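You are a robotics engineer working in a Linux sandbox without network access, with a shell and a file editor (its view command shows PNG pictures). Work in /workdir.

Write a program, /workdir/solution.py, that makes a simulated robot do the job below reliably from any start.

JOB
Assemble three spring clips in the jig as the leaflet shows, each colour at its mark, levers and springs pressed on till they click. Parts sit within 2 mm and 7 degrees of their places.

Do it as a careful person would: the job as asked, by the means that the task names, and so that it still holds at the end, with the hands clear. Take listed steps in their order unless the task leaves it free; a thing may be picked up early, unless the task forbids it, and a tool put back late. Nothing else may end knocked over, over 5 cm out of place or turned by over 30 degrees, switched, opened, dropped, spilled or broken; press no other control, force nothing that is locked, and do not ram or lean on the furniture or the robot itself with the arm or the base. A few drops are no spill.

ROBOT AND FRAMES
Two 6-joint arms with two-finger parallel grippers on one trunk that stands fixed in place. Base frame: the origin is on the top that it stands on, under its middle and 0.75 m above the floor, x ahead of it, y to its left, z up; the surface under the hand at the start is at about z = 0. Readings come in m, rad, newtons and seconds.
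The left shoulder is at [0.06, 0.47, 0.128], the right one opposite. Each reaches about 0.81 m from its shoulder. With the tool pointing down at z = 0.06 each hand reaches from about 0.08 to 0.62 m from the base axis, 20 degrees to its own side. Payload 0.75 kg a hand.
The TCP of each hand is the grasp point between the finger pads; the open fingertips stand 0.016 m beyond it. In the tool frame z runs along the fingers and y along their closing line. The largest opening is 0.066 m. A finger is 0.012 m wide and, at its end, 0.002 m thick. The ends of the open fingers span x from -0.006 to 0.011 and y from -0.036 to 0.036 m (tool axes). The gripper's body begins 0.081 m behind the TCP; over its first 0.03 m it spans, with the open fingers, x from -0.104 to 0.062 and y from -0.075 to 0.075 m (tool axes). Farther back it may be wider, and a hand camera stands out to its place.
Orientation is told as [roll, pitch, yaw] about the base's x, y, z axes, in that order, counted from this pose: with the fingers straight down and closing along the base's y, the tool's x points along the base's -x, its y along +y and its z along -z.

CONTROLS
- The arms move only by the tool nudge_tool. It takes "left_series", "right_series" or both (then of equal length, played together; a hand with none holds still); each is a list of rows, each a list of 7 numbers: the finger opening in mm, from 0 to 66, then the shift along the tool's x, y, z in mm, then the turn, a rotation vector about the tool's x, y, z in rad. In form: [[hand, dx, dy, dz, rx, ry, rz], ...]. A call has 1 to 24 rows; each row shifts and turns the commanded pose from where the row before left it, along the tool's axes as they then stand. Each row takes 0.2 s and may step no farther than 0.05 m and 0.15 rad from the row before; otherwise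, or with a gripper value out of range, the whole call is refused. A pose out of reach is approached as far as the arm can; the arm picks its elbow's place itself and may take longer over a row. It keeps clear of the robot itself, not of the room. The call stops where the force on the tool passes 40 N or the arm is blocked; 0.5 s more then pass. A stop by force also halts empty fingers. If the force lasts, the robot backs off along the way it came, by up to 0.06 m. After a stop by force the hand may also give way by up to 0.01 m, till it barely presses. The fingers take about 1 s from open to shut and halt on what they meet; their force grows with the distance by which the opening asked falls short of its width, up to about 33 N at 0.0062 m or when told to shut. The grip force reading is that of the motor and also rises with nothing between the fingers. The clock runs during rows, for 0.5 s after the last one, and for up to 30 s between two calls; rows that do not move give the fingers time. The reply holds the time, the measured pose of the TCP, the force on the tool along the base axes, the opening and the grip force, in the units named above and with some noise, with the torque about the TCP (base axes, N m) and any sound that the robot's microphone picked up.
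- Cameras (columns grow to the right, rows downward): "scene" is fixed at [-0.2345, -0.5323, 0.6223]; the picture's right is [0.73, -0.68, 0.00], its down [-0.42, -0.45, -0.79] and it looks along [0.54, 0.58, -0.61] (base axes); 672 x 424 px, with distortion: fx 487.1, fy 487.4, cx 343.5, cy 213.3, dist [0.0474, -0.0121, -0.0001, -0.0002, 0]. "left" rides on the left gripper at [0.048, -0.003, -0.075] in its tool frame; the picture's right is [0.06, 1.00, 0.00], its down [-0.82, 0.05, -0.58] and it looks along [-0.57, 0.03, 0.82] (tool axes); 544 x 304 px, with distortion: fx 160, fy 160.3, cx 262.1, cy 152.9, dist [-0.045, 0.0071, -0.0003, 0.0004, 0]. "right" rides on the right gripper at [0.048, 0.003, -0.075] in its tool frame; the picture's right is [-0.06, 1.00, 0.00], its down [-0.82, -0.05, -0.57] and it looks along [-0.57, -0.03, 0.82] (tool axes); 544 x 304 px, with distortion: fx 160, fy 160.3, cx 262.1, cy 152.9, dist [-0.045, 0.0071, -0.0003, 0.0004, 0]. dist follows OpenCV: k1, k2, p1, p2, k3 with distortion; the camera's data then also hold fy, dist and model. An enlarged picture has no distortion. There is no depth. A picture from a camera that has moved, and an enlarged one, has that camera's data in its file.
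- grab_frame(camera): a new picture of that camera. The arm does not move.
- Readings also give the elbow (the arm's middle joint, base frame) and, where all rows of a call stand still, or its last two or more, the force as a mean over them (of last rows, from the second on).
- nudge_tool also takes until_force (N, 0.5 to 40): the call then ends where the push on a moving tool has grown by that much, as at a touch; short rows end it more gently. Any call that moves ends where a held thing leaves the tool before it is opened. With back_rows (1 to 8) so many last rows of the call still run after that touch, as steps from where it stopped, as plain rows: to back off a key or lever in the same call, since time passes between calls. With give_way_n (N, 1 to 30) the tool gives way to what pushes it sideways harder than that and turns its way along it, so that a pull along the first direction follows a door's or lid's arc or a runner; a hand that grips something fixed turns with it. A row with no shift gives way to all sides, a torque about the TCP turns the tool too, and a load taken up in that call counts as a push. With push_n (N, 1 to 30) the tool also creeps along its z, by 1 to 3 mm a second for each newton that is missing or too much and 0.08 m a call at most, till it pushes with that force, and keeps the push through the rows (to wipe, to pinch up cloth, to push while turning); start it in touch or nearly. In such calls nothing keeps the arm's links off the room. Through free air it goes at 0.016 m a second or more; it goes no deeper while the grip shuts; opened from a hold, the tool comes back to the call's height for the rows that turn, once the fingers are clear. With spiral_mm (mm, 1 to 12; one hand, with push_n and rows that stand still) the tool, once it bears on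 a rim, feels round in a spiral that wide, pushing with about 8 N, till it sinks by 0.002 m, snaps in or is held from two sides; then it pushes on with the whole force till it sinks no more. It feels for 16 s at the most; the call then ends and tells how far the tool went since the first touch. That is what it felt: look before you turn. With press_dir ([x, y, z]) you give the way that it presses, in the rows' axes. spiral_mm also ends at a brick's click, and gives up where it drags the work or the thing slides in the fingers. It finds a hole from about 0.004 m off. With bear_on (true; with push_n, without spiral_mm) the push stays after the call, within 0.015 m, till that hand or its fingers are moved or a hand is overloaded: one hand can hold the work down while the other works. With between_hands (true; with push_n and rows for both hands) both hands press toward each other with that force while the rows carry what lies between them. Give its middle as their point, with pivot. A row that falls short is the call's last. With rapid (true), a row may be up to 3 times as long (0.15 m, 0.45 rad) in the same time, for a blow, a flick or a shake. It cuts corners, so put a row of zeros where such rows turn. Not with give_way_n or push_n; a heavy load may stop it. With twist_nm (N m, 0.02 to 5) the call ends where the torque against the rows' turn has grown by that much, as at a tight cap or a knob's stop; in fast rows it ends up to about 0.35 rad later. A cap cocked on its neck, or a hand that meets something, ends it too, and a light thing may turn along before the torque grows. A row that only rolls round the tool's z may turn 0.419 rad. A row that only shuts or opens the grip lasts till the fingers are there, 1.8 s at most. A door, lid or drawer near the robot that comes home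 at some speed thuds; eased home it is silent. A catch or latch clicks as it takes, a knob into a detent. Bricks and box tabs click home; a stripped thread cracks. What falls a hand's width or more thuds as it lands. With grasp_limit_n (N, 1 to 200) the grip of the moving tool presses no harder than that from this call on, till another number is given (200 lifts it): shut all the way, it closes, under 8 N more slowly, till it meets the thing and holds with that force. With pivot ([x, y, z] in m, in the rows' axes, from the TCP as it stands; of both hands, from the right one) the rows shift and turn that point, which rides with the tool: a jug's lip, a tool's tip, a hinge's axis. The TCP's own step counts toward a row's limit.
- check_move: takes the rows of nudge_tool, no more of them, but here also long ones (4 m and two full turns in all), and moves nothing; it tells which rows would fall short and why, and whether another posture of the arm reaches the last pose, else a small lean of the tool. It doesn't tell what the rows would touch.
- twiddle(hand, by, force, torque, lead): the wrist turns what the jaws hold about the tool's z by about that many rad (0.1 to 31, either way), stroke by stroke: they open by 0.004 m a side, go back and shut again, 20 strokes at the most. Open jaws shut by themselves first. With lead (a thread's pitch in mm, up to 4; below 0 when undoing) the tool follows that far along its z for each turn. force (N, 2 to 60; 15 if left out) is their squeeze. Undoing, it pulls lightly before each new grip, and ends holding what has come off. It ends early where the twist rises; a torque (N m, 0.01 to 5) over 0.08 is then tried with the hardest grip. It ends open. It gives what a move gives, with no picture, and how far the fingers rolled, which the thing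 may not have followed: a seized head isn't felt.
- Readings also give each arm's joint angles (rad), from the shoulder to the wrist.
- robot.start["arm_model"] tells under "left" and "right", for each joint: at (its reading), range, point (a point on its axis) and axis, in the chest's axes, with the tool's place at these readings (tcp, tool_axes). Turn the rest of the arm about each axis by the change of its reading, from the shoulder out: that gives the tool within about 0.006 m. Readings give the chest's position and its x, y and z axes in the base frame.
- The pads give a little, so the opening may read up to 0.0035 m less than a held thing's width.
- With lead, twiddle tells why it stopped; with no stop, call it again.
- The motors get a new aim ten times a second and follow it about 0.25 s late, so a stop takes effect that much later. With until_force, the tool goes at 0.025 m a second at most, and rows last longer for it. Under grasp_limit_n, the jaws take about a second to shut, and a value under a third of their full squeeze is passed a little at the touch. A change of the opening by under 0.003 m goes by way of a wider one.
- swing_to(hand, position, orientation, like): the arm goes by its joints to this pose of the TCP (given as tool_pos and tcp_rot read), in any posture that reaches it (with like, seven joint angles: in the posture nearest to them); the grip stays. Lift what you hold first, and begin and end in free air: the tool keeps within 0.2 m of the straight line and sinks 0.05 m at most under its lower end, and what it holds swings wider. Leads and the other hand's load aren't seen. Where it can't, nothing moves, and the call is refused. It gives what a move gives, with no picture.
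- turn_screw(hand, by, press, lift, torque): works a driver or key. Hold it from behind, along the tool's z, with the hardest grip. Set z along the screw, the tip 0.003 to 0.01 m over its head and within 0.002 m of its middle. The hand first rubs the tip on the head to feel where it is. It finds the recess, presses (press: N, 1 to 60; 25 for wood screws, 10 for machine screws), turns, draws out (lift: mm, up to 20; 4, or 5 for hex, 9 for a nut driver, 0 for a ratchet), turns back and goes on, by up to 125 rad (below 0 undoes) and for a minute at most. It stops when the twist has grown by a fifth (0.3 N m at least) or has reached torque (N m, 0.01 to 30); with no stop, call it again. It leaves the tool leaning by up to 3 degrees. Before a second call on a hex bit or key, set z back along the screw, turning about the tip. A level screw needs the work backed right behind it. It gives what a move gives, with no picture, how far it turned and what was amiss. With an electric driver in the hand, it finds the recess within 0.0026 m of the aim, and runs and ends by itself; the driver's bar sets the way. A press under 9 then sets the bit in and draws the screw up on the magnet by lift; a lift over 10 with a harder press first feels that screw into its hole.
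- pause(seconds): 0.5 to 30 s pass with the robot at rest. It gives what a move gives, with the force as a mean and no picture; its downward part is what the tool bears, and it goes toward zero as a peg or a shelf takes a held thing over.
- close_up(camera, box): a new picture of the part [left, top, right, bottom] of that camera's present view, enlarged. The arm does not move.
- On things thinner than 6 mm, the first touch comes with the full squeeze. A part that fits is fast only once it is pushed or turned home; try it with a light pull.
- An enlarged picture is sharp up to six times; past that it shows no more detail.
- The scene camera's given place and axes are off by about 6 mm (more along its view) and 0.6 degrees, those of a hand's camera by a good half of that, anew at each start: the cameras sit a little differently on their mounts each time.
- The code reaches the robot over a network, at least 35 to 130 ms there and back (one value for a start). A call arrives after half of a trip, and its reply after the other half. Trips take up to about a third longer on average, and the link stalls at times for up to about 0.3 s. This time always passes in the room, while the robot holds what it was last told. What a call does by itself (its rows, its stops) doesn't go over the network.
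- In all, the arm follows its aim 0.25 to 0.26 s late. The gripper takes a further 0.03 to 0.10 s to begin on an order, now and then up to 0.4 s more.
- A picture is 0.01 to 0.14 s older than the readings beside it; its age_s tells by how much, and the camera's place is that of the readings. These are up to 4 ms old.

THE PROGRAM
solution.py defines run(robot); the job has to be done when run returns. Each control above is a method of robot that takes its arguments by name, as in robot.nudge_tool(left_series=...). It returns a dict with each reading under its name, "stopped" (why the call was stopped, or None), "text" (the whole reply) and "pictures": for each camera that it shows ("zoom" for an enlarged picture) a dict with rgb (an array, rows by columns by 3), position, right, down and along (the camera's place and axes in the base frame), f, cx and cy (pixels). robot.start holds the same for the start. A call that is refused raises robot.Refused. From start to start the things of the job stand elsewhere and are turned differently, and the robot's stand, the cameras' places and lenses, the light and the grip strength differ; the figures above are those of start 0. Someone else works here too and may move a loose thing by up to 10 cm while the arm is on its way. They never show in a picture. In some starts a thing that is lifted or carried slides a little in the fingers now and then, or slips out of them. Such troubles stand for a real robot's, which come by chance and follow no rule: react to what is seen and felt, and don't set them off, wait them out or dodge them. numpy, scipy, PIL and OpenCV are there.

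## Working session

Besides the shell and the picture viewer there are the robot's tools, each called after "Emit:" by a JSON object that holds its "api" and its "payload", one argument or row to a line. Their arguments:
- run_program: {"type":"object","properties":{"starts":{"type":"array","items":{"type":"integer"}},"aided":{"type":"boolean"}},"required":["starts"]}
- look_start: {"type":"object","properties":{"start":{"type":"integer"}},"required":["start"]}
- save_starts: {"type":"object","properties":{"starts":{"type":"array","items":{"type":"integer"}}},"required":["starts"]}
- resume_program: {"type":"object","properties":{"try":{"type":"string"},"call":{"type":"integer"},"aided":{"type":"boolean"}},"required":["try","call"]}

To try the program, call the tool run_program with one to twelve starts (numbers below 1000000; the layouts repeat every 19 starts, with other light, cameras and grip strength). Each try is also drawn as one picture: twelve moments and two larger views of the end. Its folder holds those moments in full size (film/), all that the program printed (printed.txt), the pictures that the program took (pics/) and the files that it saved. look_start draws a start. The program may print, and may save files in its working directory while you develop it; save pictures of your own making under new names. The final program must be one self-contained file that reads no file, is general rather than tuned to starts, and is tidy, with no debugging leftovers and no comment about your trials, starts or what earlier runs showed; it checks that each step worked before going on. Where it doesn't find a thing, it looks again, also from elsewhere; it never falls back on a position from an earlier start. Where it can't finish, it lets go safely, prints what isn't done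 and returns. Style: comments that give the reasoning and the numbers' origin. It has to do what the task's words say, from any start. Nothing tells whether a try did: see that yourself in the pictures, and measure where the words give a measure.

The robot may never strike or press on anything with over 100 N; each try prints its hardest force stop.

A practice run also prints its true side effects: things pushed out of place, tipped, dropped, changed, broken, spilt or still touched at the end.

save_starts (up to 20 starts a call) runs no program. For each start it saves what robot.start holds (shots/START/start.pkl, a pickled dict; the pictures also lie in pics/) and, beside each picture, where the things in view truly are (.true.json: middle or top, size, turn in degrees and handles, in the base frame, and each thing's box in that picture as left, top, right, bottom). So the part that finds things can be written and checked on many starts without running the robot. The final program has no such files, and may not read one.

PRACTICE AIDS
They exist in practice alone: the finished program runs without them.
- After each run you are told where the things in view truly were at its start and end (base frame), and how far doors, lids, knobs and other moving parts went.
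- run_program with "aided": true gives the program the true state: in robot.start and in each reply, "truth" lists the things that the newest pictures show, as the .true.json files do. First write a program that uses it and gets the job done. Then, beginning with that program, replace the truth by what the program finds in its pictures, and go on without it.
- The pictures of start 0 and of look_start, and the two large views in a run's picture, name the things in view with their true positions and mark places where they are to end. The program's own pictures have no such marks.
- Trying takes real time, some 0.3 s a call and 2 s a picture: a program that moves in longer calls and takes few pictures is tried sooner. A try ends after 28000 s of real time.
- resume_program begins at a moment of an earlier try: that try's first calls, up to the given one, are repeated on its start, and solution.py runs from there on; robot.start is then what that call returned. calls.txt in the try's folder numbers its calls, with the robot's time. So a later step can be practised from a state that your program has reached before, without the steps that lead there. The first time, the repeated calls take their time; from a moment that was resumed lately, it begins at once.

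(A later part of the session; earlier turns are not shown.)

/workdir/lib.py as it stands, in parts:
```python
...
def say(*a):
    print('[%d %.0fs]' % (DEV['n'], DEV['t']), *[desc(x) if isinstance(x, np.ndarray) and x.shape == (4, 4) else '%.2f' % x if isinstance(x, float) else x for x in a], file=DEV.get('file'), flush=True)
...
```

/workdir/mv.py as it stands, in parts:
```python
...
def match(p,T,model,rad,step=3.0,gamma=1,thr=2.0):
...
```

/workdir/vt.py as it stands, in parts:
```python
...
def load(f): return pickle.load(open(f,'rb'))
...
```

Emit:
{"api": "run_program", "payload": {
  "starts": [100,101,103,104,106,107,110,111],
  "aided": true
}}

```text
start 100: the program ran to its end; ended at 1945 s after 1724 calls; force stops 0; side effects: none; picture: runs/033_start100/film.png
truly, at the start (base frame, m): large clip base middle [0.321, 0.269, 0.021], turned -27.0 degrees; large clip base middle [0.298, 0.227, 0.021], turned 148.0 degrees; large clip base middle [0.28, 0.181, 0.021], turned -31.0 degrees; red clip lever middle [0.154, -0.196, 0.017], turned -23.0 degrees; large clip spring middle [0.348, 0.043, 0.006], turned -169.0 degrees; yellow clip lever middle [0.125, -0.237, 0.017], turned -17.0 degrees; large clip spring middle [0.347, -0.149, 0.006], turned -64.0 degrees; blue clip lever middle [0.16, -0.148, 0.017], turned 162.0 degrees; large clip spring middle [0.3, -0.177, 0.006], turned -85.0 degrees; leaflet middle [0.544, -0.014, 0.133], turned -80.0 degrees; ribbed parts board middle [0.3, 0.225, 0.008], turned -119.0 degrees; ribbed parts board middle [0.146, -0.194, 0.008], turned -110.0 degrees; brass thumb nut middle [0.245, 0.45, 0.009], turned 90.0 degrees; brass thumb nut middle [0.18, 0.45, 0.009], turned 90.0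 degrees; thick black washer middle [0.41, 0.463, 0.016], turned -90.0 degrees; copper sprue bush middle [0.41, 0.515, 0.019], turned -90.0 degrees
truly, at the end (base frame, m): large clip base middle [0.232, -0.062, 0.026], turned 0.0 degrees; large clip base middle [0.393, 0.113, 0.012], turned -27.0 degrees; large clip base middle [0.231, 0.063, 0.026], turned 0.0 degrees; red clip lever middle [0.227, 0.063, 0.027], turned 0.0 degrees; large clip spring middle [0.218, 0.063, 0.026], turned 179.0 degrees; yellow clip lever middle [0.125, -0.237, 0.017], turned -17.0 degrees; large clip spring middle [0.347, -0.149, 0.006], turned -64.0 degrees; blue clip lever middle [0.228, -0.062, 0.027], turned 0.0 degrees; large clip spring middle [0.219, -0.062, 0.026], turned 0.0 degrees; ribbed parts board middle [0.146, -0.194, 0.008], turned -110.0 degrees; brass thumb nut middle [0.245, 0.45, 0.009], turned 90.0 degrees; brass thumb nut middle [0.18, 0.45, 0.009], turned 90.0 degrees; ribbed parts board middle [0.361, 0.15, 0.008], turned -109.0 degrees; brass core insert middle [0.25, 0.525, 0.008], turned -80.0 degrees; black core insert middle [0.18, 0.525, 0.008], turned -87.0 degrees; thick black washer middle [0.41, 0.463, 0.016], turned -90.0 degrees
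Not done: the base at the yellow mark (the hand does not get to the base); the yellow lever at the yellow mark (what it goes on is missing); the spring at the yellow mark (what it goes on is missing)

start 101: the program ran to its end; ended at 1962 s after 1610 calls; force stops 0; side effects: none; picture: runs/033_start101/film.png
truly, at the start (base frame, m): large clip base middle [0.333, 0.224, 0.021], turned 6.0 degrees; large clip base middle [0.336, 0.176, 0.021], turned -179.0 degrees; large clip base middle [0.346, 0.128, 0.021], turned 2.0 degrees; red clip lever middle [0.241, -0.276, 0.017], turned -33.0 degrees; large clip spring middle [0.353, -0.047, 0.006], turned 6.0 degrees; yellow clip lever middle [0.206, -0.311, 0.017], turned -27.0 degrees; large clip spring middle [0.356, -0.095, 0.006], turned -36.0 degrees; blue clip lever middle [0.256, -0.23, 0.017], turned 152.0 degrees; large clip spring middle [0.49, -0.243, 0.006], turned 24.0 degrees; ribbed parts board middle [0.234, -0.272, 0.008], turned -120.0 degrees; ribbed parts board middle [0.338, 0.176, 0.008], turned -86.0 degrees; leaflet middle [0.539, 0.02, 0.133], turned -93.0 degrees; brass thumb nut middle [0.295, 0.4, 0.009], turned 90.0 degrees; brass thumb nut middle [0.23, 0.4, 0.009], turned 90.0 degrees; thick black washer middle [0.46, 0.413, 0.016], turned -90.0 degrees; copper sprue bush middle [0.46, 0.465, 0.019], turned -90.0 degrees
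truly, at the end (base frame, m): large clip base middle [0.281, 0.012, 0.026], turned 0.0 degrees; large clip base middle [0.281, -0.05, 0.026], turned 0.0 degrees; large clip base middle [0.281, -0.112, 0.026], turned 0.0 degrees; red clip lever middle [0.277, 0.012, 0.027], turned 0.0 degrees; large clip spring middle [0.268, 0.012, 0.026], turned -180.0 degrees; yellow clip lever middle [0.277, -0.05, 0.027], turned 0.0 degrees; large clip spring middle [0.268, -0.05, 0.026], turned -180.0 degrees; blue clip lever middle [0.271, -0.143, 0.012], turned 55.0 degrees; large clip spring middle [0.49, -0.243, 0.006], turned 24.0 degrees; ribbed parts board middle [0.234, -0.272, 0.008], turned -120.0 degrees; brass thumb nut middle [0.23, 0.4, 0.009], turned 90.0 degrees; brass thumb nut middle [0.295, 0.4, 0.009], turned 90.0 degrees; ribbed parts board middle [0.338, 0.176, 0.008], turned -86.0 degrees; black core insert middle [0.23, 0.475, 0.008], turned -87.0 degrees; brass core insert middle [0.3, 0.475, 0.008], turned -80.0 degrees; brass core insert middle [0.23, 0.535, 0.008], turned -85.0 degrees
Not done: the blue lever at the blue mark (the hand does not get to the blue lever); the spring at the blue mark (what it goes on is missing)

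start 103: the program ran to its end; ended at 1012 s after 728 calls; force stops 0; side effects: none; picture: runs/033_start103/film.png
truly, at the start (base frame, m): large clip base middle [0.201, 0.25, 0.021], turned -7.0 degrees; large clip base middle [0.193, 0.202, 0.021], turned 168.0 degrees; large clip base middle [0.191, 0.154, 0.021], turned -11.0 degrees; red clip lever middle [0.321, -0.294, 0.017], turned 25.0 degrees; large clip spring middle [0.316, 0.166, 0.006], turned 175.0 degrees; yellow clip lever middle [0.332, -0.342, 0.017], turned 31.0 degrees; large clip spring middle [0.434, -0.205, 0.006], turned 104.0 degrees; blue clip lever middle [0.29, -0.256, 0.017], turned -150.0 degrees; large clip spring middle [0.445, -0.339, 0.006], turned 55.0 degrees; leaflet middle [0.509, 0.047, 0.133], turned -101.0 degrees; ribbed parts board middle [0.196, 0.202, 0.008], turned -99.0 degrees; ribbed parts board middle [0.314, -0.297, 0.008], turned -62.0 degrees; brass thumb nut middle [0.295, 0.4, 0.009], turned 90.0 degrees; brass thumb nut middle [0.23, 0.4, 0.009], turned 90.0 degrees; thick black washer middle [0.46, 0.413, 0.016], turned -90.0 degrees; brass core insert middle [0.3, 0.475, 0.008], turned -80.0 degrees
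truly, at the end (base frame, m): large clip base middle [0.281, 0.013, 0.026], turned 0.0 degrees; large clip base middle [0.282, -0.113, 0.026], turned 0.0 degrees; large clip base middle [0.281, -0.05, 0.026], turned 0.0 degrees; red clip lever middle [0.277, 0.013, 0.027], turned 0.0 degrees; large clip spring middle [0.268, 0.013, 0.026], turned -180.0 degrees; yellow clip lever middle [0.277, -0.05, 0.027], turned 0.0 degrees; large clip spring middle [0.269, -0.112, 0.026], turned 179.0 degrees; blue clip lever middle [0.277, -0.113, 0.027], turned 0.0 degrees; large clip spring middle [0.366, -0.118, 0.004], turned 121.0 degrees; ribbed parts board middle [0.314, -0.297, 0.008], turned -62.0 degrees; ribbed parts board middle [0.196, 0.202, 0.008], turned -99.0 degrees; brass thumb nut middle [0.23, 0.4, 0.009], turned 90.0 degrees; brass thumb nut middle [0.295, 0.4, 0.009], turned 90.0 degrees; brass core insert middle [0.3, 0.475, 0.008], turned -80.0 degrees; thick black washer middle [0.46, 0.413, 0.016], turned -90.0 degrees; steel locating ring middle [0.38, 0.5, 0.005], turned -90.0 degrees
Not done: the spring at the yellow mark (practice: given up)

start 104: the program ran to its end; ended at 2078 s after 1779 calls; force stops 0; side effects: none; picture: runs/033_start104/film.png
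truly, at the start (base frame, m): large clip base middle [0.272, 0.224, 0.021], turned 13.0 degrees; large clip base middle [0.281, 0.177, 0.021], turned -172.0 degrees; large clip base middle [0.296, 0.13, 0.021], turned 9.0 degrees; red clip lever middle [0.219, -0.28, 0.017], turned 26.0 degrees; large clip spring middle [0.407, 0.136, 0.006], turned -75.0 degrees; yellow clip lever middle [0.231, -0.328, 0.017], turned 32.0 degrees; large clip spring middle [0.378, -0.247, 0.006], turned 6.0 degrees; blue clip lever middle [0.187, -0.243, 0.017], turned -149.0 degrees; large clip spring middle [0.329, -0.234, 0.006], turned -31.0 degrees; ribbed parts board middle [0.283, 0.177, 0.008], turned -79.0 degrees; leaflet middle [0.543, 0.075, 0.133], turned -88.0 degrees; ribbed parts board middle [0.212, -0.284, 0.008], turned -61.0 degrees; brass thumb nut middle [0.295, 0.4, 0.009], turned 90.0 degrees; brass thumb nut middle [0.23, 0.4, 0.009], turned 90.0 degrees; thick black washer middle [0.46, 0.413, 0.016], turned -90.0 degrees; brass core insert middle [0.3, 0.475, 0.008], turned -80.0 degrees
truly, at the end (base frame, m): large clip base middle [0.281, 0.012, 0.026], turned 0.0 degrees; large clip base middle [0.281, -0.112, 0.026], turned 0.0 degrees; large clip base middle [0.281, -0.05, 0.026], turned 0.0 degrees; red clip lever middle [0.275, -0.079, 0.012], turned 22.0 degrees; large clip spring middle [0.268, -0.05, 0.026], turned 180.0 degrees; yellow clip lever middle [0.277, -0.05, 0.027], turned 0.0 degrees; large clip spring middle [0.27, -0.27, 0.006], turned -51.0 degrees; blue clip lever middle [0.277, -0.112, 0.027], turned 0.0 degrees; large clip spring middle [0.268, -0.112, 0.026], turned 0.0 degrees; ribbed parts board middle [0.212,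 -0.284, 0.008], turned -61.0 degrees; brass thumb nut middle [0.23, 0.4, 0.009], turned 90.0 degrees; ribbed parts board middle [0.281, 0.186, 0.008], turned -79.0 degrees; brass thumb nut middle [0.295, 0.4, 0.009], turned 90.0 degrees; black core insert middle [0.23, 0.475, 0.008], turned -87.0 degrees; brass core insert middle [0.3, 0.475, 0.008], turned -80.0 degrees; brass core insert middle [0.23, 0.535, 0.008], turned -85.0 degrees
Not done: the red lever at the red mark (the hand does not get to the red lever); the spring at the red mark (what it goes on is missing)

start 106: the program ran to its end; ended at 1949 s after 1549 calls; force stops 0; side effects: none; picture: runs/033_start106/film.png
truly, at the start (base frame, m): large clip base middle [0.188, 0.22, 0.021], turned -23.0 degrees; large clip base middle [0.167, 0.177, 0.021], turned 152.0 degrees; large clip base middle [0.151, 0.13, 0.021], turned -27.0 degrees; red clip lever middle [0.216, -0.315, 0.017], turned 28.0 degrees; large clip spring middle [0.264, 0.14, 0.006], turned 74.0 degrees; yellow clip lever middle [0.23, -0.362, 0.017], turned 34.0 degrees; large clip spring middle [0.327, -0.061, 0.006], turned 136.0 degrees; blue clip lever middle [0.182, -0.279, 0.017], turned -147.0 degrees; large clip spring middle [0.17, -0.195, 0.006], turned -151.0 degrees; leaflet middle [0.521, 0.004, 0.133], turned -73.0 degrees; ribbed parts board middle [0.169, 0.175, 0.008], turned -115.0 degrees; ribbed parts board middle [0.209, -0.319, 0.008], turned -59.0 degrees; brass thumb nut middle [0.245, 0.4, 0.009], turned 90.0 degrees; brass thumb nut middle [0.18, 0.4, 0.009], turned 90.0 degrees; thick black washer middle [0.41, 0.413, 0.016], turned -90.0 degrees; copper sprue bush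 middle [0.41, 0.465, 0.019], turned -90.0 degrees
truly, at the end (base frame, m): large clip base middle [0.231, -0.05, 0.019], turned 0.0 degrees; large clip base middle [0.231, -0.112, 0.026], turned 0.0 degrees; large clip base middle [0.151, 0.13, 0.021], turned -27.0 degrees; red clip lever middle [0.216, -0.315, 0.017], turned 28.0 degrees; large clip spring middle [0.264, 0.14, 0.006], turned 74.0 degrees; yellow clip lever middle [0.23, -0.362, 0.017], turned 34.0 degrees; large clip spring middle [0.315, 0.017, 0.006], turned 101.0 degrees; blue clip lever middle [0.227, -0.112, 0.027], turned -1.0 degrees; large clip spring middle [0.17, -0.195, 0.006], turned -151.0 degrees; ribbed parts board middle [0.209, -0.319, 0.008], turned -59.0 degrees; ribbed parts board middle [0.169, 0.175, 0.008], turned -115.0 degrees; thick black washer middle [0.41, 0.413, 0.016], turned -90.0 degrees; copper sprue bush middle [0.41, 0.465, 0.019], turned -90.0 degrees; wooden bush holder middle [0.41, 0.465, 0.009], turned -90.0 degrees; thick black washer middle [0.41, 0.517, 0.016], turned -90.0 degrees; leaflet middle [0.521, 0.004, 0.133], turned -73.0 degrees
Not done: the base at the red mark (the base does not go home); the base at the yellow mark (the base does not go home); the red lever at the red mark (what it goes on is missing); the yellow lever at the yellow mark (what it goes on is missing); the spring at the red mark (what it goes on is missing); the spring at the blue mark (the spring is no longer where it was); the spring at the yellow mark (what it goes on is missing)

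start 107: the program ran to its end; ended at 1112 s after 755 calls; force stops 0; side effects: none; picture: runs/033_start107/film.png
truly, at the start (base frame, m): large clip base middle [0.22, 0.226, 0.021], turned -23.0 degrees; large clip base middle [0.199, 0.183, 0.021], turned 152.0 degrees; large clip base middle [0.184, 0.136, 0.021], turned -27.0 degrees; red clip lever middle [0.165, -0.302, 0.017], turned -36.0 degrees; large clip spring middle [0.364, 0.164, 0.006], turned -94.0 degrees; yellow clip lever middle [0.128, -0.335, 0.017], turned -30.0 degrees; large clip spring middle [0.409, -0.224, 0.006], turned 55.0 degrees; blue clip lever middle [0.182, -0.256, 0.017], turned 149.0 degrees; large clip spring middle [0.374, -0.287, 0.006], turned -117.0 degrees; ribbed parts board middle [0.201, 0.181, 0.008], turned -115.0 degrees; leaflet middle [0.561, -0.081, 0.133], turned -91.0 degrees; ribbed parts board middle [0.158, -0.297, 0.008], turned -123.0 degrees; brass thumb nut middle [0.295, 0.4, 0.009], turned 90.0 degrees; brass thumb nut middle [0.23, 0.4, 0.009], turned 90.0 degrees; thick black washer middle [0.46, 0.413, 0.016], turned -90.0 degrees; brass core insert middle [0.3, 0.475, 0.008], turned -80.0 degrees
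truly, at the end (base frame, m): large clip base middle [0.281, 0.012, 0.026], turned 0.0 degrees; large clip base middle [0.255, -0.079, 0.016], turned -5.0 degrees; large clip base middle [0.281, -0.112, 0.026], turned 0.0 degrees; red clip lever middle [0.277, 0.012, 0.027], turned 0.0 degrees; large clip spring middle [0.268, 0.012, 0.026], turned -179.0 degrees; yellow clip lever middle [0.128, -0.335, 0.017], turned -30.0 degrees; large clip spring middle [0.409, -0.224, 0.006], turned 55.0 degrees; blue clip lever middle [0.277, -0.112, 0.027], turned 0.0 degrees; large clip spring middle [0.268, -0.112, 0.026], turned 0.0 degrees; ribbed parts board middle [0.158, -0.297, 0.008], turned -123.0 degrees; ribbed parts board middle [0.201, 0.181, 0.008], turned -115.0 degrees; brass thumb nut middle [0.23, 0.4, 0.009], turned 90.0 degrees; brass thumb nut middle [0.295, 0.4, 0.009], turned 90.0 degrees; black core insert middle [0.23, 0.475, 0.008], turned -87.0 degrees; brass core insert middle [0.3, 0.475, 0.008], turned -80.0 degrees; brass core insert middle [0.23, 0.535, 0.008], turned -85.0 degrees
Not done: the base at the yellow mark (practice: given up); the yellow lever at the yellow mark (what it goes on is missing); the spring at the yellow mark (what it goes on is missing)

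start 110: the program ran to its end; ended at 2817 s after 2686 calls; force stops 0; side effects: none; picture: runs/033_start110/film.png
truly, at the start (base frame, m): large clip base middle [0.135, 0.18, 0.021], turned 24.0 degrees; large clip base middle [0.152, 0.136, 0.021], turned -161.0 degrees; large clip base middle [0.176, 0.093, 0.021], turned 20.0 degrees; red clip lever middle [0.333, -0.301, 0.017], turned 26.0 degrees; large clip spring middle [0.37, -0.046, 0.006], turned -17.0 degrees; yellow clip lever middle [0.345, -0.349, 0.017], turned 32.0 degrees; large clip spring middle [0.407, -0.102, 0.006], turned -142.0 degrees; blue clip lever middle [0.301, -0.264, 0.017], turned -149.0 degrees; large clip spring middle [0.305, -0.193, 0.006], turned -143.0 degrees; ribbed parts board middle [0.326, -0.305, 0.008], turned -61.0 degrees; ribbed parts board middle [0.154, 0.136, 0.008], turned -68.0 degrees; leaflet middle [0.575, -0.083, 0.133], turned -90.0 degrees; brass thumb nut middle [0.295, 0.4, 0.009], turned 90.0 degrees; brass thumb nut middle [0.23, 0.4, 0.009], turned 90.0 degrees; thick black washer middle [0.46, 0.413, 0.016], turned -90.0 degrees; brass core insert middle [0.3, 0.475, 0.008], turned -80.0 degrees
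truly, at the end (base frame, m): large clip base middle [0.135, 0.18, 0.021], turned 24.0 degrees; large clip base middle [0.263, -0.078, 0.016], turned 11.0 degrees; large clip base middle [0.281, 0.012, 0.026], turned 1.0 degrees; red clip lever middle [0.277, 0.012, 0.027], turned 1.0 degrees; large clip spring middle [0.3, -0.011, 0.016], turned -144.0 degrees; yellow clip lever middle [0.345, -0.349, 0.017], turned 32.0 degrees; large clip spring middle [0.268, 0.012, 0.026], turned 1.0 degrees; blue clip lever middle [0.301, -0.264, 0.017], turned -149.0 degrees; large clip spring middle [0.305, -0.193, 0.006], turned -143.0 degrees; ribbed parts board middle [0.326, -0.305, 0.008], turned -61.0 degrees; brass thumb nut middle [0.23, 0.4, 0.009], turned 90.0 degrees; brass thumb nut middle [0.295, 0.4, 0.009], turned 90.0 degrees; ribbed parts board middle [0.154, 0.136, 0.008], turned -68.0 degrees; black core insert middle [0.23, 0.475, 0.008], turned -87.0 degrees; brass core insert middle [0.3, 0.475, 0.008], turned -80.0 degrees; brass core insert middle [0.23, 0.535, 0.008], turned -85.0 degrees
Not done: the base at the blue mark (the hand does not get to the base); the base at the yellow mark (the hand does not get to the base); the blue lever at the blue mark (what it goes on is missing); the yellow lever at the yellow mark (what it goes on is missing); the spring at the blue mark (what it goes on is missing); the spring at the yellow mark (what it goes on is missing)

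start 111: the program ran to its end; ended at 815 s after 606 calls; force stops 0; side effects: none; picture: runs/033_start111/film.png
truly, at the start (base frame, m): large clip base middle [0.198, 0.26, 0.021], turned 7.0 degrees; large clip base middle [0.202, 0.212, 0.021], turned -178.0 degrees; large clip base middle [0.212, 0.164, 0.021], turned 3.0 degrees; red clip lever middle [0.187, -0.306, 0.017], turned -1.0 degrees; large clip spring middle [0.361, -0.016, 0.006], turned -21.0 degrees; yellow clip lever middle [0.176, -0.354, 0.017], turned 5.0 degrees; large clip spring middle [0.292, -0.188, 0.006], turned 30.0 degrees; blue clip lever middle [0.175, -0.259, 0.017], turned -176.0 degrees; large clip spring middle [0.279, -0.273, 0.006], turned -157.0 degrees; ribbed parts board middle [0.204, 0.212, 0.008], turned -85.0 degrees; ribbed parts board middle [0.179, -0.306, 0.008], turned -88.0 degrees; leaflet middle [0.572, -0.14, 0.133], turned -93.0 degrees; brass thumb nut middle [0.295, 0.4, 0.009], turned 90.0 degrees; brass thumb nut middle [0.23, 0.4, 0.009], turned 90.0 degrees; thick black washer middle [0.46, 0.413, 0.016], turned -90.0 degrees; brass core insert middle [0.3, 0.475, 0.008], turned -80.0 degrees
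truly, at the end (base frame, m): large clip base middle [0.281, 0.012, 0.026], turned 0.0 degrees; large clip base middle [0.281, -0.05, 0.026], turned 0.0 degrees; large clip base middle [0.281, -0.113, 0.026], turned 0.0 degrees; red clip lever middle [0.277, 0.012, 0.027], turned 0.0 degrees; large clip spring middle [0.268, 0.012, 0.026], turned -180.0 degrees; yellow clip lever middle [0.277, -0.05, 0.027], turned 0.0 degrees; large clip spring middle [0.305, -0.199, 0.004], turned 172.0 degrees; blue clip lever middle [0.277, -0.113, 0.027], turned 0.0 degrees; large clip spring middle [0.268, -0.112, 0.026], turned 179.0 degrees; ribbed parts board middle [0.179, -0.306, 0.008], turned -88.0 degrees; ribbed parts board middle [0.204, 0.212, 0.008], turned -85.0 degrees; brass thumb nut middle [0.23, 0.4, 0.009], turned 90.0 degrees; brass thumb nut middle [0.295, 0.4, 0.009], turned 90.0 degrees; black core insert middle [0.23, 0.475, 0.008], turned -87.0 degrees; brass core insert middle [0.3, 0.475, 0.008], turned -80.0 degrees; brass core insert middle [0.23, 0.535, 0.008], turned -85.0 degrees
Not done: the spring at the yellow mark (the spring is no longer where it was)
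```

```bash
cd /workdir; for d in runs/033*; do echo == $d; grep -E "DROP|TRUTH|TROUBLE|FAILED|STOPPED|RESULT" $d/say.txt | sed -e 's/DROP \([a-z]*\).*/DROP \1/' -e 's/RESULT \([a-z ]*[0-2]\).*/ok \1/' -e 's/TROUBLE //' -e 's/ [0-9]*s\]/]/' | grep -v "dropped for" | cut -c1-110 | awk '{k=$0; sub(/^\[[0-9]*\]/,"",k); if(k==p){n++}else{if(n)printf " x%d",n+1; n=0; printf "; %s",$0}; p=k} END{print ""}'; done
```

```text
== runs/033_start100
; [42] DROP base; [45] TRUTH [([0.289, 0.192, 0.031], -155.0, 83), ([0.279, 0.181, 0.021], -31.0, 0)]; [73] the base is no longer where it was; [116] ok base 0; [156] ok base 2; [307] the hand does not get to the base x7; [1473] the red lever is no longer where it was; [1508] DROP lever; [1511] TRUTH [([0.143, 0.065, 0.002], 0.0, 0)]; [1554] ok red lever 0; [1593] ok blue lever 2; [1614] DROP spring; [1617] TRUTH [([0.3, 0.049, 0.006], -106.0, 0)]; [1667] ok spring 0; [1723] ok spring 2
== runs/033_start101
; [59] ok base 0; [99] DROP base; [102] TRUTH [([0.203, 0.009, 0.006], 3.0, 0)]; [189] ok base 2; [254] ok base 1; [296] ok red lever 0; [315] DROP lever; [318] TRUTH [([0.267, -0.146, 0.012], 55.0, 0)]; [476] the hand does not get to the blue lever; [640] the blue lever was not caught right; [801] the hand does not get to the blue lever x4; [1477] ok yellow lever 1; [1559] ok spring 0; [1609] ok spring 1
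== runs/033_start103
; [46] DROP base; [49] TRUTH [([0.234, 0.144, 0.016], 4.0, 26), ([0.19, 0.153, 0.021], -10.0, 0)]; [91] ok base 0; [155] ok base 2; [191] ok base 1; [207] DROP lever; [210] TRUTH [([0.295, -0.163, 0.01], 65.0, 27)]; [260] ok red lever 0; [299] ok blue lever 2; [342] ok yellow lever 1; [396] ok spring 0; [469] the spring has slid too far in the fingers; [552] ok spring 2; [571] DROP spring; [574] TRUTH [([0.366, -0.118, 0.004], 121.0, 90)]; [648] no spring is to be seen
== runs/033_start104
; [41] DROP base; [44] TRUTH [([0.286, 0.103, 0.016], -50.0, 30), ([0.296, 0.131, 0.021], 9.0, 0)]; [74] the base is no longer where it was; [131] ok base 0; [189] ok base 2; [276] the base has slid too far in the fingers; [321] ok base 1; [337] DROP lever; [340] TRUTH [([0.275, -0.081, 0.019], 24.0, 156)]; [500] the hand does not get to the red lever x6; [1542] ok blue lever 2; [1591] ok yellow lever 1; [1635] ok spring 2; [1642] the spring is no longer where it was; [1670] DROP spring; [1673] TRUTH []; [1778] ok spring 1
== runs/033_start106
; [41] DROP base; [44] TRUTH [([0.226, 0.085, 0.004], -26.0, 164)]; [165] the base does not go home x6; [708] ok base 2; [803] the base does not go home x7; [1304] ok blue lever 2; [1319] DROP spring; [1322] TRUTH []; [1349] the spring is no longer where it was
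== runs/033_start107
; [69] ok base 0; [118] DROP base; [121] TRUTH [([0.255, -0.079, 0.016], -5.0, 0)]; [309] the hand does not get to the base; [384] ok base 2; [434] no base is to be seen; [563] ok red lever 0; [596] ok blue lever 2; [622] DROP spring; [625] TRUTH [([0.33, 0.114, 0.006], -63.0, 0)]; [692] ok spring 0; [754] ok spring 2
== runs/033_start110
; [60] ok base 0; [109] DROP base; [112] TRUTH [([0.263, -0.078, 0.016], 11.0, 0)]; [270] the hand does not get to the base x13; [2563] ok red lever 0; [2580] DROP spring; [2583] TRUTH [([0.3, -0.011, 0.016], -144.0, 90)]; [2685] ok spring 0
== runs/033_start111
; [60] ok base 0; [99] DROP base; [102] TRUTH [([0.211, -0.057, 0.011], 6.0, 13)]; [145] ok base 2; [206] ok base 1; [240] ok red lever 0; [279] ok blue lever 2; [301] DROP lever; [304] TRUTH [([0.23, -0.215, 0.002], 6.0, 0)]; [362] ok yellow lever 1; [409] ok spring 0; [463] ok spring 2; [479] DROP spring; [482] TRUTH [([0.268, -0.112, 0.026], 179.0, 0)]; [499] the spring is no longer where it was
```

```bash
cd /workdir; sed -n '/DROP lever/,$p' runs/033_start101/say.txt | cut -c1-160 | head -32; echo; sed -n '/DROP spring/,$p' runs/033_start106/say.txt | cut -c1-160 | head -24; echo; python3 - <<'E'
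import glob,re,numpy as np
n=[];F=[]
for f in sorted(glob.glob('runs/02[89]*/say.txt')+glob.glob('runs/03[01]*/say.txt')):
    L=open(f).read().split('\n'); inpick=False
    for l in L:
        if 'grasp ' in l: inpick=True
        if 'held (' in l: inpick=False
        m=re.search(r'settle (\w+) (\d+) calls',l)
        if m and inpick:
            n.append(int(m[2]))
            if m[1]=='False': F.append((f,l))
print(len(n),np.percentile(n,[50,90,99]),np.bincount(n)); [print(*x) for x in F]
E
```

```text
[315 460s] DROP lever 0.69 (272.41 -147.20 56.71 | 0.2 -0.1 43.9)
[318 464s] TEXT ['taken']
[318 464s] TRUTH [([0.267, -0.146, 0.012], 55.0, 0)]
[318 464s] TROUBLE dropped for practice
[322 469s]   jig 0.82 (283.99 -51.34 20.06 | -0.1 -0.1 -0.3)
[325 473s]   jig 0.74 (284.40 -51.43 19.99 | -0.1 -0.0 -0.4)
[325 473s]   fit lever 0.42 (-2.35 0.14 -26.71 | -10.9 -10.6 -0.4)
[325 473s] blue lever in seat None
[331 482s]   fit lever 0.99 (19.02 0.34 -117.47 | 0.3 0.3 54.4)
[331 482s]   fit lever 0.48 (17.53 1.76 -118.62 | 22.8 -2.8 56.4)
[331 482s]   fit lever 0.67 (19.73 -0.06 -117.25 | -21.2 -2.3 54.6)
[331 482s]   fit lever 0.47 (13.40 -0.65 -100.52 | -4.1 19.3 50.7)
[331 482s]   fit lever 0.61 (18.10 1.21 -113.30 | -0.7 -20.2 60.9)
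[331 482s] located blue lever right [ 271. -147.] (269.00 -146.76 10.13 | 0.0 0.0 54.3)
[333 482s] grasp 0 0
[335 489s]   fit lever 0.97 (2.94 2.03 -32.75 | 0.1 -0.3 -0.0)
[337 490s]   fit lever 0.98 (0.45 1.06 -9.75 | -0.1 -0.4 -0.0)
[363 518s]   settle False 26 calls 28s [-0.9  0.5 -8.5] -> [-0.59  0.32 -3.75 -2.05 -1.61 -2.98]
[365 519s]   fit lever 0.96 (0.45 0.54 -5.51 | -0.1 0.0 -0.3)
[391 547s]   settle False 26 calls 28s [-0.5  0.3 -4.3] -> [-0.48  0.14 -4.21 -4.14  0.   -8.36]
[393 548s]   fit lever 0.96 (0.31 0.52 -5.44 | -0.1 0.2 -0.6)
[419 576s]   settle False 26 calls 28s [-0.5  0.2 -4.2] -> [-0.43  0.13 -3.94 -6.22  0.63 -8.56]
[421 576s]   fit lever 0.98 (0.44 0.56 -5.26 | -0.1 0.2 -0.5)
[447 604s]   settle False 26 calls 28s [-0.5  0.3 -4.1] -> [-0.46  0.13 -4.06 -3.09 -1.37 -8.72]
[449 605s]   fit lever 0.98 (0.34 0.56 -5.31 | -0.2 0.1 -0.8)
[475 633s]   settle False 26 calls 28s [-0.6  0.2 -4.1] -> [-0.36  0.32 -4.01 -1.9  -1.41 -4.66]
[476 634s] TROUBLE the hand does not get to the blue lever
[479 638s]   jig 0.83 (283.69 -51.26 20.07 | -0.1 -0.0 -0.3)
[482 642s]   jig 0.74 (284.26 -51.45 20.04 | -0.1 0.0 -0.4)
[482 642s]   fit lever 0.41 (-2.01 0.35 -26.95 | -5.1 -13.1 -0.6)
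[482 642s] blue lever in seat None
[488 652s]   fit lever 0.36 (9.95 22.65 -117.31 | 0.4 0.1 -126.1)

[1319 1661s] DROP spring 0.42 (272.33 -84.57 61.31 | 0.7 0.8 -24.0)
[1322 1663s] TEXT ['taken']
[1322 1663s] TRUTH []
[1322 1663s] TROUBLE dropped for practice
[1326 1667s]   jig 0.84 (232.91 -49.52 20.88 | 0.0 -0.0 -0.4)
[1329 1671s]   jig 0.83 (233.08 -49.86 20.64 | 0.0 -0.0 -0.4)
[1329 1671s]   fit spring 0.22 (2.70 1.23 -22.47 | 14.2 1.7 5.4)
[1329 1671s] spring in seat None
[1335 1679s]   fit spring 0.53 (-1.95 22.90 -131.84 | -0.1 -0.1 90.0)
[1335 1679s]   not there: spring right [272. -85.] None
[1337 1681s]   fit spring 0.46 (21.42 -1.98 -130.35 | -0.1 0.1 -5.5)
[1337 1681s]   not there: spring right [ 272. -120.] None
[1339 1683s]   fit spring 0.58 (11.16 24.82 -93.35 | -0.0 -0.3 90.0)
[1339 1683s]   not there: spring right [237. -85.] None
[1341 1685s]   fit spring 0.18 (31.34 -6.72 -176.65 | 0.0 0.1 89.8)
[1341 1685s]   not there: spring right [307. -85.] None
[1343 1687s]   fit spring 0.70 (-2.17 13.57 -131.19 | -0.3 0.0 90.5)
[1343 1687s]   not there: spring right [272. -50.] None
[1345 1689s]   fit spring 0.71 (56.10 -4.44 -171.67 | 1.5 2.9 97.7)
[1345 1689s] located spring right [319.  16.] (317.13 18.16 12.83 | 0.0 0.0 97.6)
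[1347 1689s] grasp 0 0
[1347 1689s] leaflet (430.67 -8.77 0.64 | 0.0 0.0 16.0) 130.84 depth 0
[1349 1694s]   fit spring 0.43 (4.57 -3.62 -48.09 | -0.3 -0.4 -2.1)
[1349 1694s] TROUBLE the spring is no longer where it was

473 [ 4. 10. 26.] [  0   0 128  94  56  47  33  24  21   9  14  11   7   8   2   2   4   1
   1   0   0   2   0   1   2   0   6]
runs/028_start16/say.txt [372 535s]   settle False 26 calls 37s [-1.5  2.7 -8.9] -> [-1.16  0.52 -1.81  2.51  3.4   1.98]
runs/028_start25/say.txt [415 604s]   settle False 26 calls 28s [ 0.3 -0.2 -7.9] -> [-0.15 -0.91 -0.65 -4.64  0.74 -7.71]
runs/030_start46/say.txt [348 524s]   settle False 26 calls 38s [ -0.7   0.7 -10.7] -> [ 0.23  0.42 -0.77  9.24  2.83  1.21]
runs/030_start49/say.txt [198 267s]   settle False 26 calls 32s [-0.9  0.3 -8.5] -> [-1.43  0.12 -1.2   1.81  4.04  6.79]
runs/030_start49/say.txt [477 671s]   settle False 26 calls 45s [ 0.5  0.1 -7.3] -> [-0.53 -1.38 -1.1  -3.26 -0.9  -3.39]
runs/031_start109/say.txt [390 592s]   settle False 26 calls 41s [-0.2 -1.7 -0.9] -> [-0.57 -0.36 -1.12 -1.24  0.16  3.96]
```

```bash
cd /workdir; python3 - <<'E'
import glob,re,numpy as np,collections
Z=collections.defaultdict(list)
for f in sorted(glob.glob('runs/02[89]*/say.txt')+glob.glob('runs/03[01]*/say.txt')):
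    L=open(f).read().split('\n')
    for i,l in enumerate(L):
        m=re.search(r'located .*(base|lever|spring) \w+ \(([-\d.]+) ([-\d.]+) ([-\d.]+)',l)
        if m: Z[m[1]].append((float(m[4]),f[5:-8],float(m[2])))
for k,v in Z.items(): print(k,len(v),np.percentile([a[0] for a in v],[0,2,10,50,90,98,100]).round(1), sorted(v)[-5:] if k=='spring' else '')
E
grep -E "located|TROUBLE|fit spring" runs/033_start106/say.txt | tail -42 | grep -A2 located | cut -c1-130 | head -20; sed -n '/DROP spring/,$p' runs/033_start111/say.txt | cut -c1-160 | grep -A3 located | head -12;  sed -n '/DROP base/,$p' runs/033_start107/say.txt | cut -c1-160 | grep -E "located|not there|TROUBLE|fit base 0.[5-9]" | head -30
```

```text
base 173 [-4.3 -2.9 -1.3 14.2 16.1 17.6 18.8] 
lever 143 [-3.  -2.9 -0.8 15.7 17.6 18.6 19.2] 
spring 120 [-1.  -0.6  1.5  3.5 10.  11.  13. ] [(10.72, '031_start107', 373.93), (10.93, '030_start59', 433.03), (11.0, '028_start12', 408.95), (12.47, '031_start110', 366.81), (13.04, '028_start39', 394.09)]
[1401 1762s] located spring right [319.  17.] (319.29 18.16 6.65 | 0.0 0.0 97.8)
[1405 1767s]   fit spring 0.51 (3.97 -4.36 -44.46 | 0.3 0.2 1.3)
[1407 1768s]   fit spring 0.42 (5.73 -1.50 -18.35 | 0.1 0.2 1.6)
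--
[1429 1798s] located spring right [320.  17.] (316.43 18.04 14.22 | 0.0 0.0 98.4)
[1433 1803s]   fit spring 0.45 (2.14 -3.36 -42.44 | 0.0 0.1 -2.0)
[1433 1803s] TROUBLE the spring is no longer where it was
--
[1447 1826s] located spring right [320.  17.] (319.70 18.29 6.14 | 0.0 0.0 97.2)
[1451 1831s]   fit spring 0.62 (3.89 -4.83 -45.50 | 0.1 0.0 2.3)
[1453 1832s]   fit spring 0.61 (6.38 -1.41 -40.91 | -0.2 -0.1 2.6)
--
[1525 1909s] located spring right [320.  18.] (316.23 18.29 14.14 | 0.0 0.0 98.1)
[1529 1914s]   fit spring 0.45 (3.01 -2.08 -47.75 | -0.0 0.2 -6.8)
[1529 1914s] TROUBLE the spring is no longer where it was
--
[1543 1937s] located spring right [320.  17.] (316.21 18.08 15.11 | 0.0 0.0 98.4)
[1547 1942s]   fit spring 0.34 (1.56 -2.48 -43.13 | 0.1 0.2 2.1)
[495 667s] located spring right [ 307. -194.] (304.19 -192.42 0.28 | 0.0 0.0 4.7)
[497 667s] grasp 0 0
[499 671s]   fit spring 0.42 (1.72 -0.70 -29.48 | -0.1 0.1 -4.4)
[499 671s] TROUBLE the spring is no longer where it was
--
[511 690s] located spring right [ 307. -195.] (302.73 -192.40 3.96 | 0.0 0.0 -4.4)
[513 690s] grasp 0 0
[515 693s]   fit spring 0.48 (7.75 -2.43 -43.21 | -0.1 -0.0 -4.1)
[517 694s]   fit spring 0.38 (4.61 -0.58 -32.81 | 0.0 -0.1 5.2)
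--
[529 713s] located spring right [ 307. -196.] (302.91 -192.21 3.78 | 0.0 0.0 172.4)
[531 713s] grasp 0 0
[121 168s] TROUBLE dropped for practice
[134 184s]   not there: base right [251. -78.] None
[136 189s]   not there: base right [ 251. -113.] None
[138 193s]   not there: base right [216. -78.] None
[140 198s]   fit base 0.51 (9.33 -4.49 -142.31 | 0.5 -22.0 -2.1)
[140 198s]   not there: base right [286. -78.] None
[142 203s]   not there: base right [251. -43.] None
[158 231s]   not there: base right [251. -78.] None
[160 236s]   not there: base right [ 251. -113.] None
[162 240s]   not there: base right [216. -78.] None
[164 246s]   fit base 0.68 (9.55 -4.11 -135.55 | 0.9 -0.1 -3.4)
[164 246s]   fit base 0.53 (10.98 -4.43 -140.56 | 0.1 -22.1 -2.3)
[164 246s] located base right [286. -78.] (258.22 -82.54 11.54 | 0.0 0.0 -3.3)
[168 251s]   fit base 0.77 (6.25 -0.23 -32.29 | 0.0 0.2 -0.2)
[170 253s]   fit base 0.70 (6.26 -0.57 -10.30 | -0.1 -0.4 -0.2)
[198 280s]   fit base 0.70 (6.14 -1.31 -10.30 | -0.4 -0.2 -0.2)
[226 307s]   fit base 0.68 (6.06 -1.14 -10.43 | -0.7 0.0 -0.1)
[254 334s]   fit base 0.70 (5.93 -1.52 -10.40 | -0.9 0.1 -0.2)
[282 362s]   fit base 0.68 (6.11 -0.53 -10.52 | -0.9 0.0 0.0)
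[309 389s] TROUBLE the hand does not get to the base
[321 404s]   not there: base right [ 252. -115.] None
[323 409s]   not there: base right [217. -80.] None
[325 414s]   fit base 0.55 (12.39 -4.28 -91.14 | 0.5 3.6 -3.8)
[325 414s]   fit base 0.55 (9.98 -3.98 -89.68 | 1.0 -22.4 -3.0)
[325 414s]   not there: base right [252. -80.] None
[327 419s]   not there: base right [287. -80.] None
[329 424s]   not there: base right [252. -45.] None
[332 435s]   fit base 0.78 (-1.76 -0.98 -79.48 | 0.5 0.1 -31.0)
[332 435s] located base left [201. 137.] (199.20 136.36 14.28 | 0.0 0.0 -31.2)
[336 438s]   fit base 0.83 (6.11 -3.57 -32.80 | -0.5 -0.7 0.1)
```

```bash
cd /workdir; python3 - <<'E'
import glob,re,numpy as np,pickle
R=[]
for d in sorted(glob.glob('runs/030*')+glob.glob('runs/031*')):
    log=pickle.load(open(d+'/log.pkl','rb'))
    for l in open(d+'/say.txt'):
        m=re.match(r'\[(\d+) .*settle (\w+) (\d+) calls.*-> \[(.*)\]',l)
        if m:
            e,n=int(m[1]),int(m[3]); assert log[e-n+1][0]=='pause'
            if n<2: continue
            side='left' if 'left_series' in log[e][1] else 'right'
            z=np.array([log[i][2][side+'_tool_pos'][2] for i in range(e-n+1,e+1)])*1000
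            miss=z-z[-1]-float(m[4].split()[2])
            R.append((d[-3:],e,miss))
for k in (2,3,4,5,6,8): print(k,[(d,e,m[k:].max().round(1)) for d,e,m in R if len(m)>k and m[k:].max()>2.3][:12])
print(len(R))
E
```

```text
2 [('t40', 325, np.float64(2.3)), ('t40', 391, np.float64(2.4)), ('t40', 412, np.float64(4.4)), ('t44', 465, np.float64(2.6)), ('t45', 445, np.float64(2.9)), ('t47', 52, np.float64(2.5)), ('t47', 304, np.float64(3.3)), ('t51', 311, np.float64(2.4)), ('t51', 364, np.float64(3.8)), ('t59', 147, np.float64(2.4)), ('101', 109, np.float64(3.6)), ('101', 384, np.float64(2.5))]
3 [('t40', 325, np.float64(2.3)), ('t40', 391, np.float64(2.4)), ('t40', 412, np.float64(4.3)), ('t44', 465, np.float64(2.5)), ('t45', 445, np.float64(2.9)), ('101', 109, np.float64(3.4)), ('102', 360, np.float64(4.2)), ('102', 478, np.float64(5.2)), ('105', 323, np.float64(2.8)), ('107', 452, np.float64(2.5)), ('108', 447, np.float64(2.7)), ('108', 517, np.float64(3.2))]
4 [('t40', 325, np.float64(2.3)), ('t40', 391, np.float64(2.4)), ('t40', 412, np.float64(3.5)), ('t44', 465, np.float64(2.4)), ('t45', 445, np.float64(2.9)), ('101', 109, np.float64(3.4)), ('102', 360, np.float64(4.2)), ('102', 478, np.float64(5.2)), ('107', 452, np.float64(2.5)), ('108', 517, np.float64(2.3)), ('109', 390, np.float64(4.5)), ('109', 444, np.float64(3.7))]
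5 [('t40', 325, np.float64(2.3)), ('t40', 391, np.float64(2.4)), ('t40', 412, np.float64(3.2)), ('t45', 445, np.float64(2.9)), ('101', 109, np.float64(3.4)), ('102', 360, np.float64(3.0)), ('102', 478, np.float64(5.2)), ('107', 452, np.float64(2.5)), ('108', 517, np.float64(2.3)), ('109', 390, np.float64(4.5)), ('109', 444, np.float64(3.6)), ('109', 554, np.float64(2.9))]
6 [('t40', 325, np.float64(2.3)), ('t40', 412, np.float64(3.0)), ('101', 109, np.float64(3.4)), ('102', 478, np.float64(5.2)), ('107', 452, np.float64(2.5)), ('109', 390, np.float64(4.5)), ('109', 444, np.float64(3.5)), ('109', 554, np.float64(2.9))]
8 [('t40', 325, np.float64(2.3)), ('t40', 412, np.float64(2.5)), ('102', 478, np.float64(5.2)), ('107', 452, np.float64(2.5)), ('109', 390, np.float64(4.5)), ('109', 444, np.float64(3.2)), ('109', 554, np.float64(2.9))]
764
```

```bash
cd /workdir; python3 - <<'E'
import glob,re,numpy as np,pickle
np.set_printoptions(precision=1,suppress=True,linewidth=200)
def show(d,ends):
    log=pickle.load(open(d+'/log.pkl','rb'))
    for l in open(d+'/say.txt'):
        m=re.match(r'\[(\d+) .*settle (\w+) (\d+) calls.*-> \[(.*)\]',l)
        if m and int(m[1]) in ends:
            e,n=int(m[1]),int(m[3])
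            side='left' if 'left_series' in log[e][1] else 'right'
            z=np.array([log[i][2][side+'_tool_pos'][2] for i in range(e-n+1,e+1)])*1000
            print(d,e,log[e][2][side+'_tool_pos']); print(' miss',z-z[-1]-float(m[4].split()[2])); print(' rows',[len(log[i][1][side+'_series']) for i in range(e-n+2,e+1)]); print(' fz',np.array([log[i][2][side+'_wrist_force'][2] for i in range(e-n+1,e+1)]))
show('runs/031_start102',[478]); show('runs/031_start109',[390,444]); show('runs/030_start40',[412]); show('runs/033_start101',[363]); show('runs/033_start107',[196])
E
```

```text
runs/031_start102 478 [0.4441, -0.0516, 0.0199]
 miss [ 5.4  4.7  4.4  3.   2.8 -0.1  1.8 -1.6  2.6  2.3  1.4  2.4  4.7  5.2  3.2  0.8 -0.7  3.8  4.3 -3.   3.8  4.3  2.3 -0.5]
 rows [2, 2, 2, 2, 9, 9, 9, 9, 9, 9, 9, 2, 2, 2, 9, 9, 9, 2, 2, 9, 2, 2, 9]
 fz [ 1.2  1.4  2.1  1.9  0.6  1.2  0.5 -0.1 -2.9  2.6  0.7  0.5  0.2  0.3  0.2  0.3 -0.2 -3.8 -0.8  1.4 -1.1 -0.9  0.7  0.4]
runs/031_start109 390 [0.4324, 0.0557, 0.0238]
 miss [ 1.4  1.7  2.2  2.7  3.   3.2 -1.2 -1.  -0.9  4.5 -0.7  0.9  1.2  1.2  1.3  0.6 -0.2 -2.2 -0.5  0.   1.2  1.1  2.2  1.8  1.3  1.1]
 rows [2, 2, 2, 2, 2, 2, 2, 2, 9, 2, 9, 9, 2, 2, 2, 9, 9, 2, 2, 9, 9, 2, 9, 9, 9]
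 fz [-1.7 -3.4 -3.9 -1.4 -1.5 -1.1  1.  -1.8 -0.5 -1.2  1.6 -3.3  0.1  0.5 -0.4  1.4  2.  -0.2 -3.2 -0.9 -3.5  0.8  1.2  1.3  1.4  0. ]
runs/031_start109 444 [0.2705, 0.0631, 0.0518]
 miss [ 6.1  4.2  4.1  3.9  3.7  3.6  3.5  3.3  3.2  3.1  3.1  3.   3.  -1.7 -0.9]
 rows [2, 2, 2, 2, 2, 2, 2, 2, 2, 2, 2, 2, 2, 9]
 fz [ 2.6  1.1  0.8  0.2  0.7  1.1  1.2  0.1  0.1 -0.1  0.8 -0.5  0.3  2.  -2.5]
runs/030_start40 412 [0.2711, 0.0142, 0.0522]
 miss [5.6 4.5 4.4 4.3 3.5 3.2 3.  2.6 2.5 2.4 1.4 0.9 0.9]
 rows [2, 2, 2, 2, 2, 2, 2, 2, 2, 2, 2, 9]
 fz [ 2.   2.   0.2 -0.2  2.2  1.3  0.7  1.6  1.6  0.7  1.3 -1.2  1. ]
runs/033_start101 363 [0.2692, -0.1452, 0.0312]
 miss [8.1 3.9 3.8 3.8 3.8 3.8 3.8 3.8 3.8 3.8 3.8 3.8 3.8 3.8 3.8 3.8 3.8 3.8 3.8 3.8 3.8 3.8 3.8 3.8 3.8 3.8]
 rows [2, 2, 2, 2, 2, 2, 2, 2, 2, 2, 2, 2, 2, 2, 2, 2, 2, 2, 2, 2, 2, 2, 2, 2, 2]
 fz [ 3.6 18.2 18.4 18.7 18.1 17.2 16.  16.4 16.  11.8 12.8 12.3 11.7 16.  12.7 12.6 16.1 14.7 14.3 11.2 12.3 15.5 14.7 14.6 14.  11.9]
runs/033_start107 196 [0.2531, -0.0817, 0.0356]
 miss [9.1 9.  8.9 8.9 8.9 8.9 8.9 8.9 8.9 8.9 8.9 9.  9.  9.  9.  9.  9.  9.  9.  9.  9.  9.  9.  9.  9.  9. ]
 rows [2, 2, 2, 2, 2, 2, 2, 2, 2, 2, 2, 2, 2, 2, 2, 2, 2, 2, 2, 2, 2, 2, 2, 2, 2]
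 fz [10.5 22.9 22.7 22.3 22.5 21.8 22.2 22.  22.1 21.1 21.6 20.5 20.6 21.3 20.1 21.6 20.8 20.7 17.  16.1 18.8 18.4 18.6 17.8 18.5 18.7]
```

```bash
cd /workdir; python3 - <<'E'
import glob,re,numpy as np,pickle
np.set_printoptions(precision=1,suppress=True,linewidth=200)
R=[]
for d in sorted(glob.glob('runs/028*')+glob.glob('runs/030*')+glob.glob('runs/031*')):
    log=pickle.load(open(d+'/log.pkl','rb'))
    L=open(d+'/say.txt').read().split('\n')
    for j,l in enumerate(L):
        m=re.match(r'\[(\d+) .*settle (\w+) (\d+) calls.*-> \[(.*)\]',l)
        if m:
            e,n=int(m[1]),int(m[3])
            if n<2: continue
            side='left' if 'left_series' in log[e][1] else 'right'
            f=np.array([log[i][2][side+'_wrist_force'][2] for i in range(e-n+1,e+1)])
            R.append((f.max(),d[5:],e,m[2],f,L[j+1][:40]))
R.sort(key=lambda r:-r[0]); print(len(R),np.percentile([r[0] for r in R],[50,90,99]))
for r in R[:14]: print(*r)
E
```

```text
1193 [2.8 3.8 5.1]
12.2 028_start12 309 True [ 2.4 12.2] [310 449s]   fit lever 0.97 (0.40 0.07 -
10.7 028_start25 415 False [ 3.9 10.7  5.7  5.5  6.   6.6  5.5  6.1  6.4  6.3  5.8  6.6  6.2  6.   5.5  8.9  7.5  6.5  7.8  6.1  5.3  5.7  5.5  4.5  4.2  5.1] [416 604s]   fit spring 0.82 (3.43 1.13 
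9.7 031_start104 92 True [1.9 9.7] [94 119s]   fit base 0.86 (6.24 0.28 -0.
7.5 031_start110 100 True [ 2.8  7.5 -1.8] [102 138s]   fit base 0.86 (5.23 -0.70 -
7.4 028_start21 92 True [ 2.5  7.4 -2.5] [93 139s]   fit base 0.87 (5.48 -0.56 -1
7.4 030_start47 97 True [2.8 7.4 0.4] [99 129s]   fit base 0.90 (5.96 -0.67 -1
7.3 028_start25 91 True [2.6 7.3] [92 126s]   fit base 0.86 (5.50 0.94 -0.
6.9 031_start105 305 True [ 3.   6.9 -3.6  1.3  1.8 -1.6 -0.3  0.6 -2.1 -0.3  0.1 -0.1  0.6] [307 448s]   fit lever 1.00 (0.23 0.12 -
6.6 028_start40 182 True [ 2.6  6.6 -2.9 -1.8 -0.5 -1.6 -1.5 -1.9 -1.8  0.3 -0.1 -0.7 -1.8  1.2 -0.8  3.7] [183 259s]   fit base 0.88 (5.64 -0.56 -
6.6 031_start101 109 True [ 2.8  0.6  1.   0.5  0.1  0.2  0.2  6.6 -1.8 -0.7 -2. ] [111 161s]   fit base 0.91 (6.25 0.05 -1
6.5 031_start107 142 True [2.4 6.5] [144 201s]   fit base 0.85 (4.88 0.24 -0
5.1 028_start16 305 True [ 4.6  5.1 -2.4] [306 436s]   fit lever 0.97 (1.09 -0.84 
5.1 031_start111 284 True [4.5 5.1 1.2 0.5 0.7 0.7 2. ] [286 397s]   fit lever 0.98 (0.85 0.83 -
5.0 028_start12 112 True [2.7 4.  5.  3.3] [113 155s]   fit base 0.90 (5.85 0.76 -1
```

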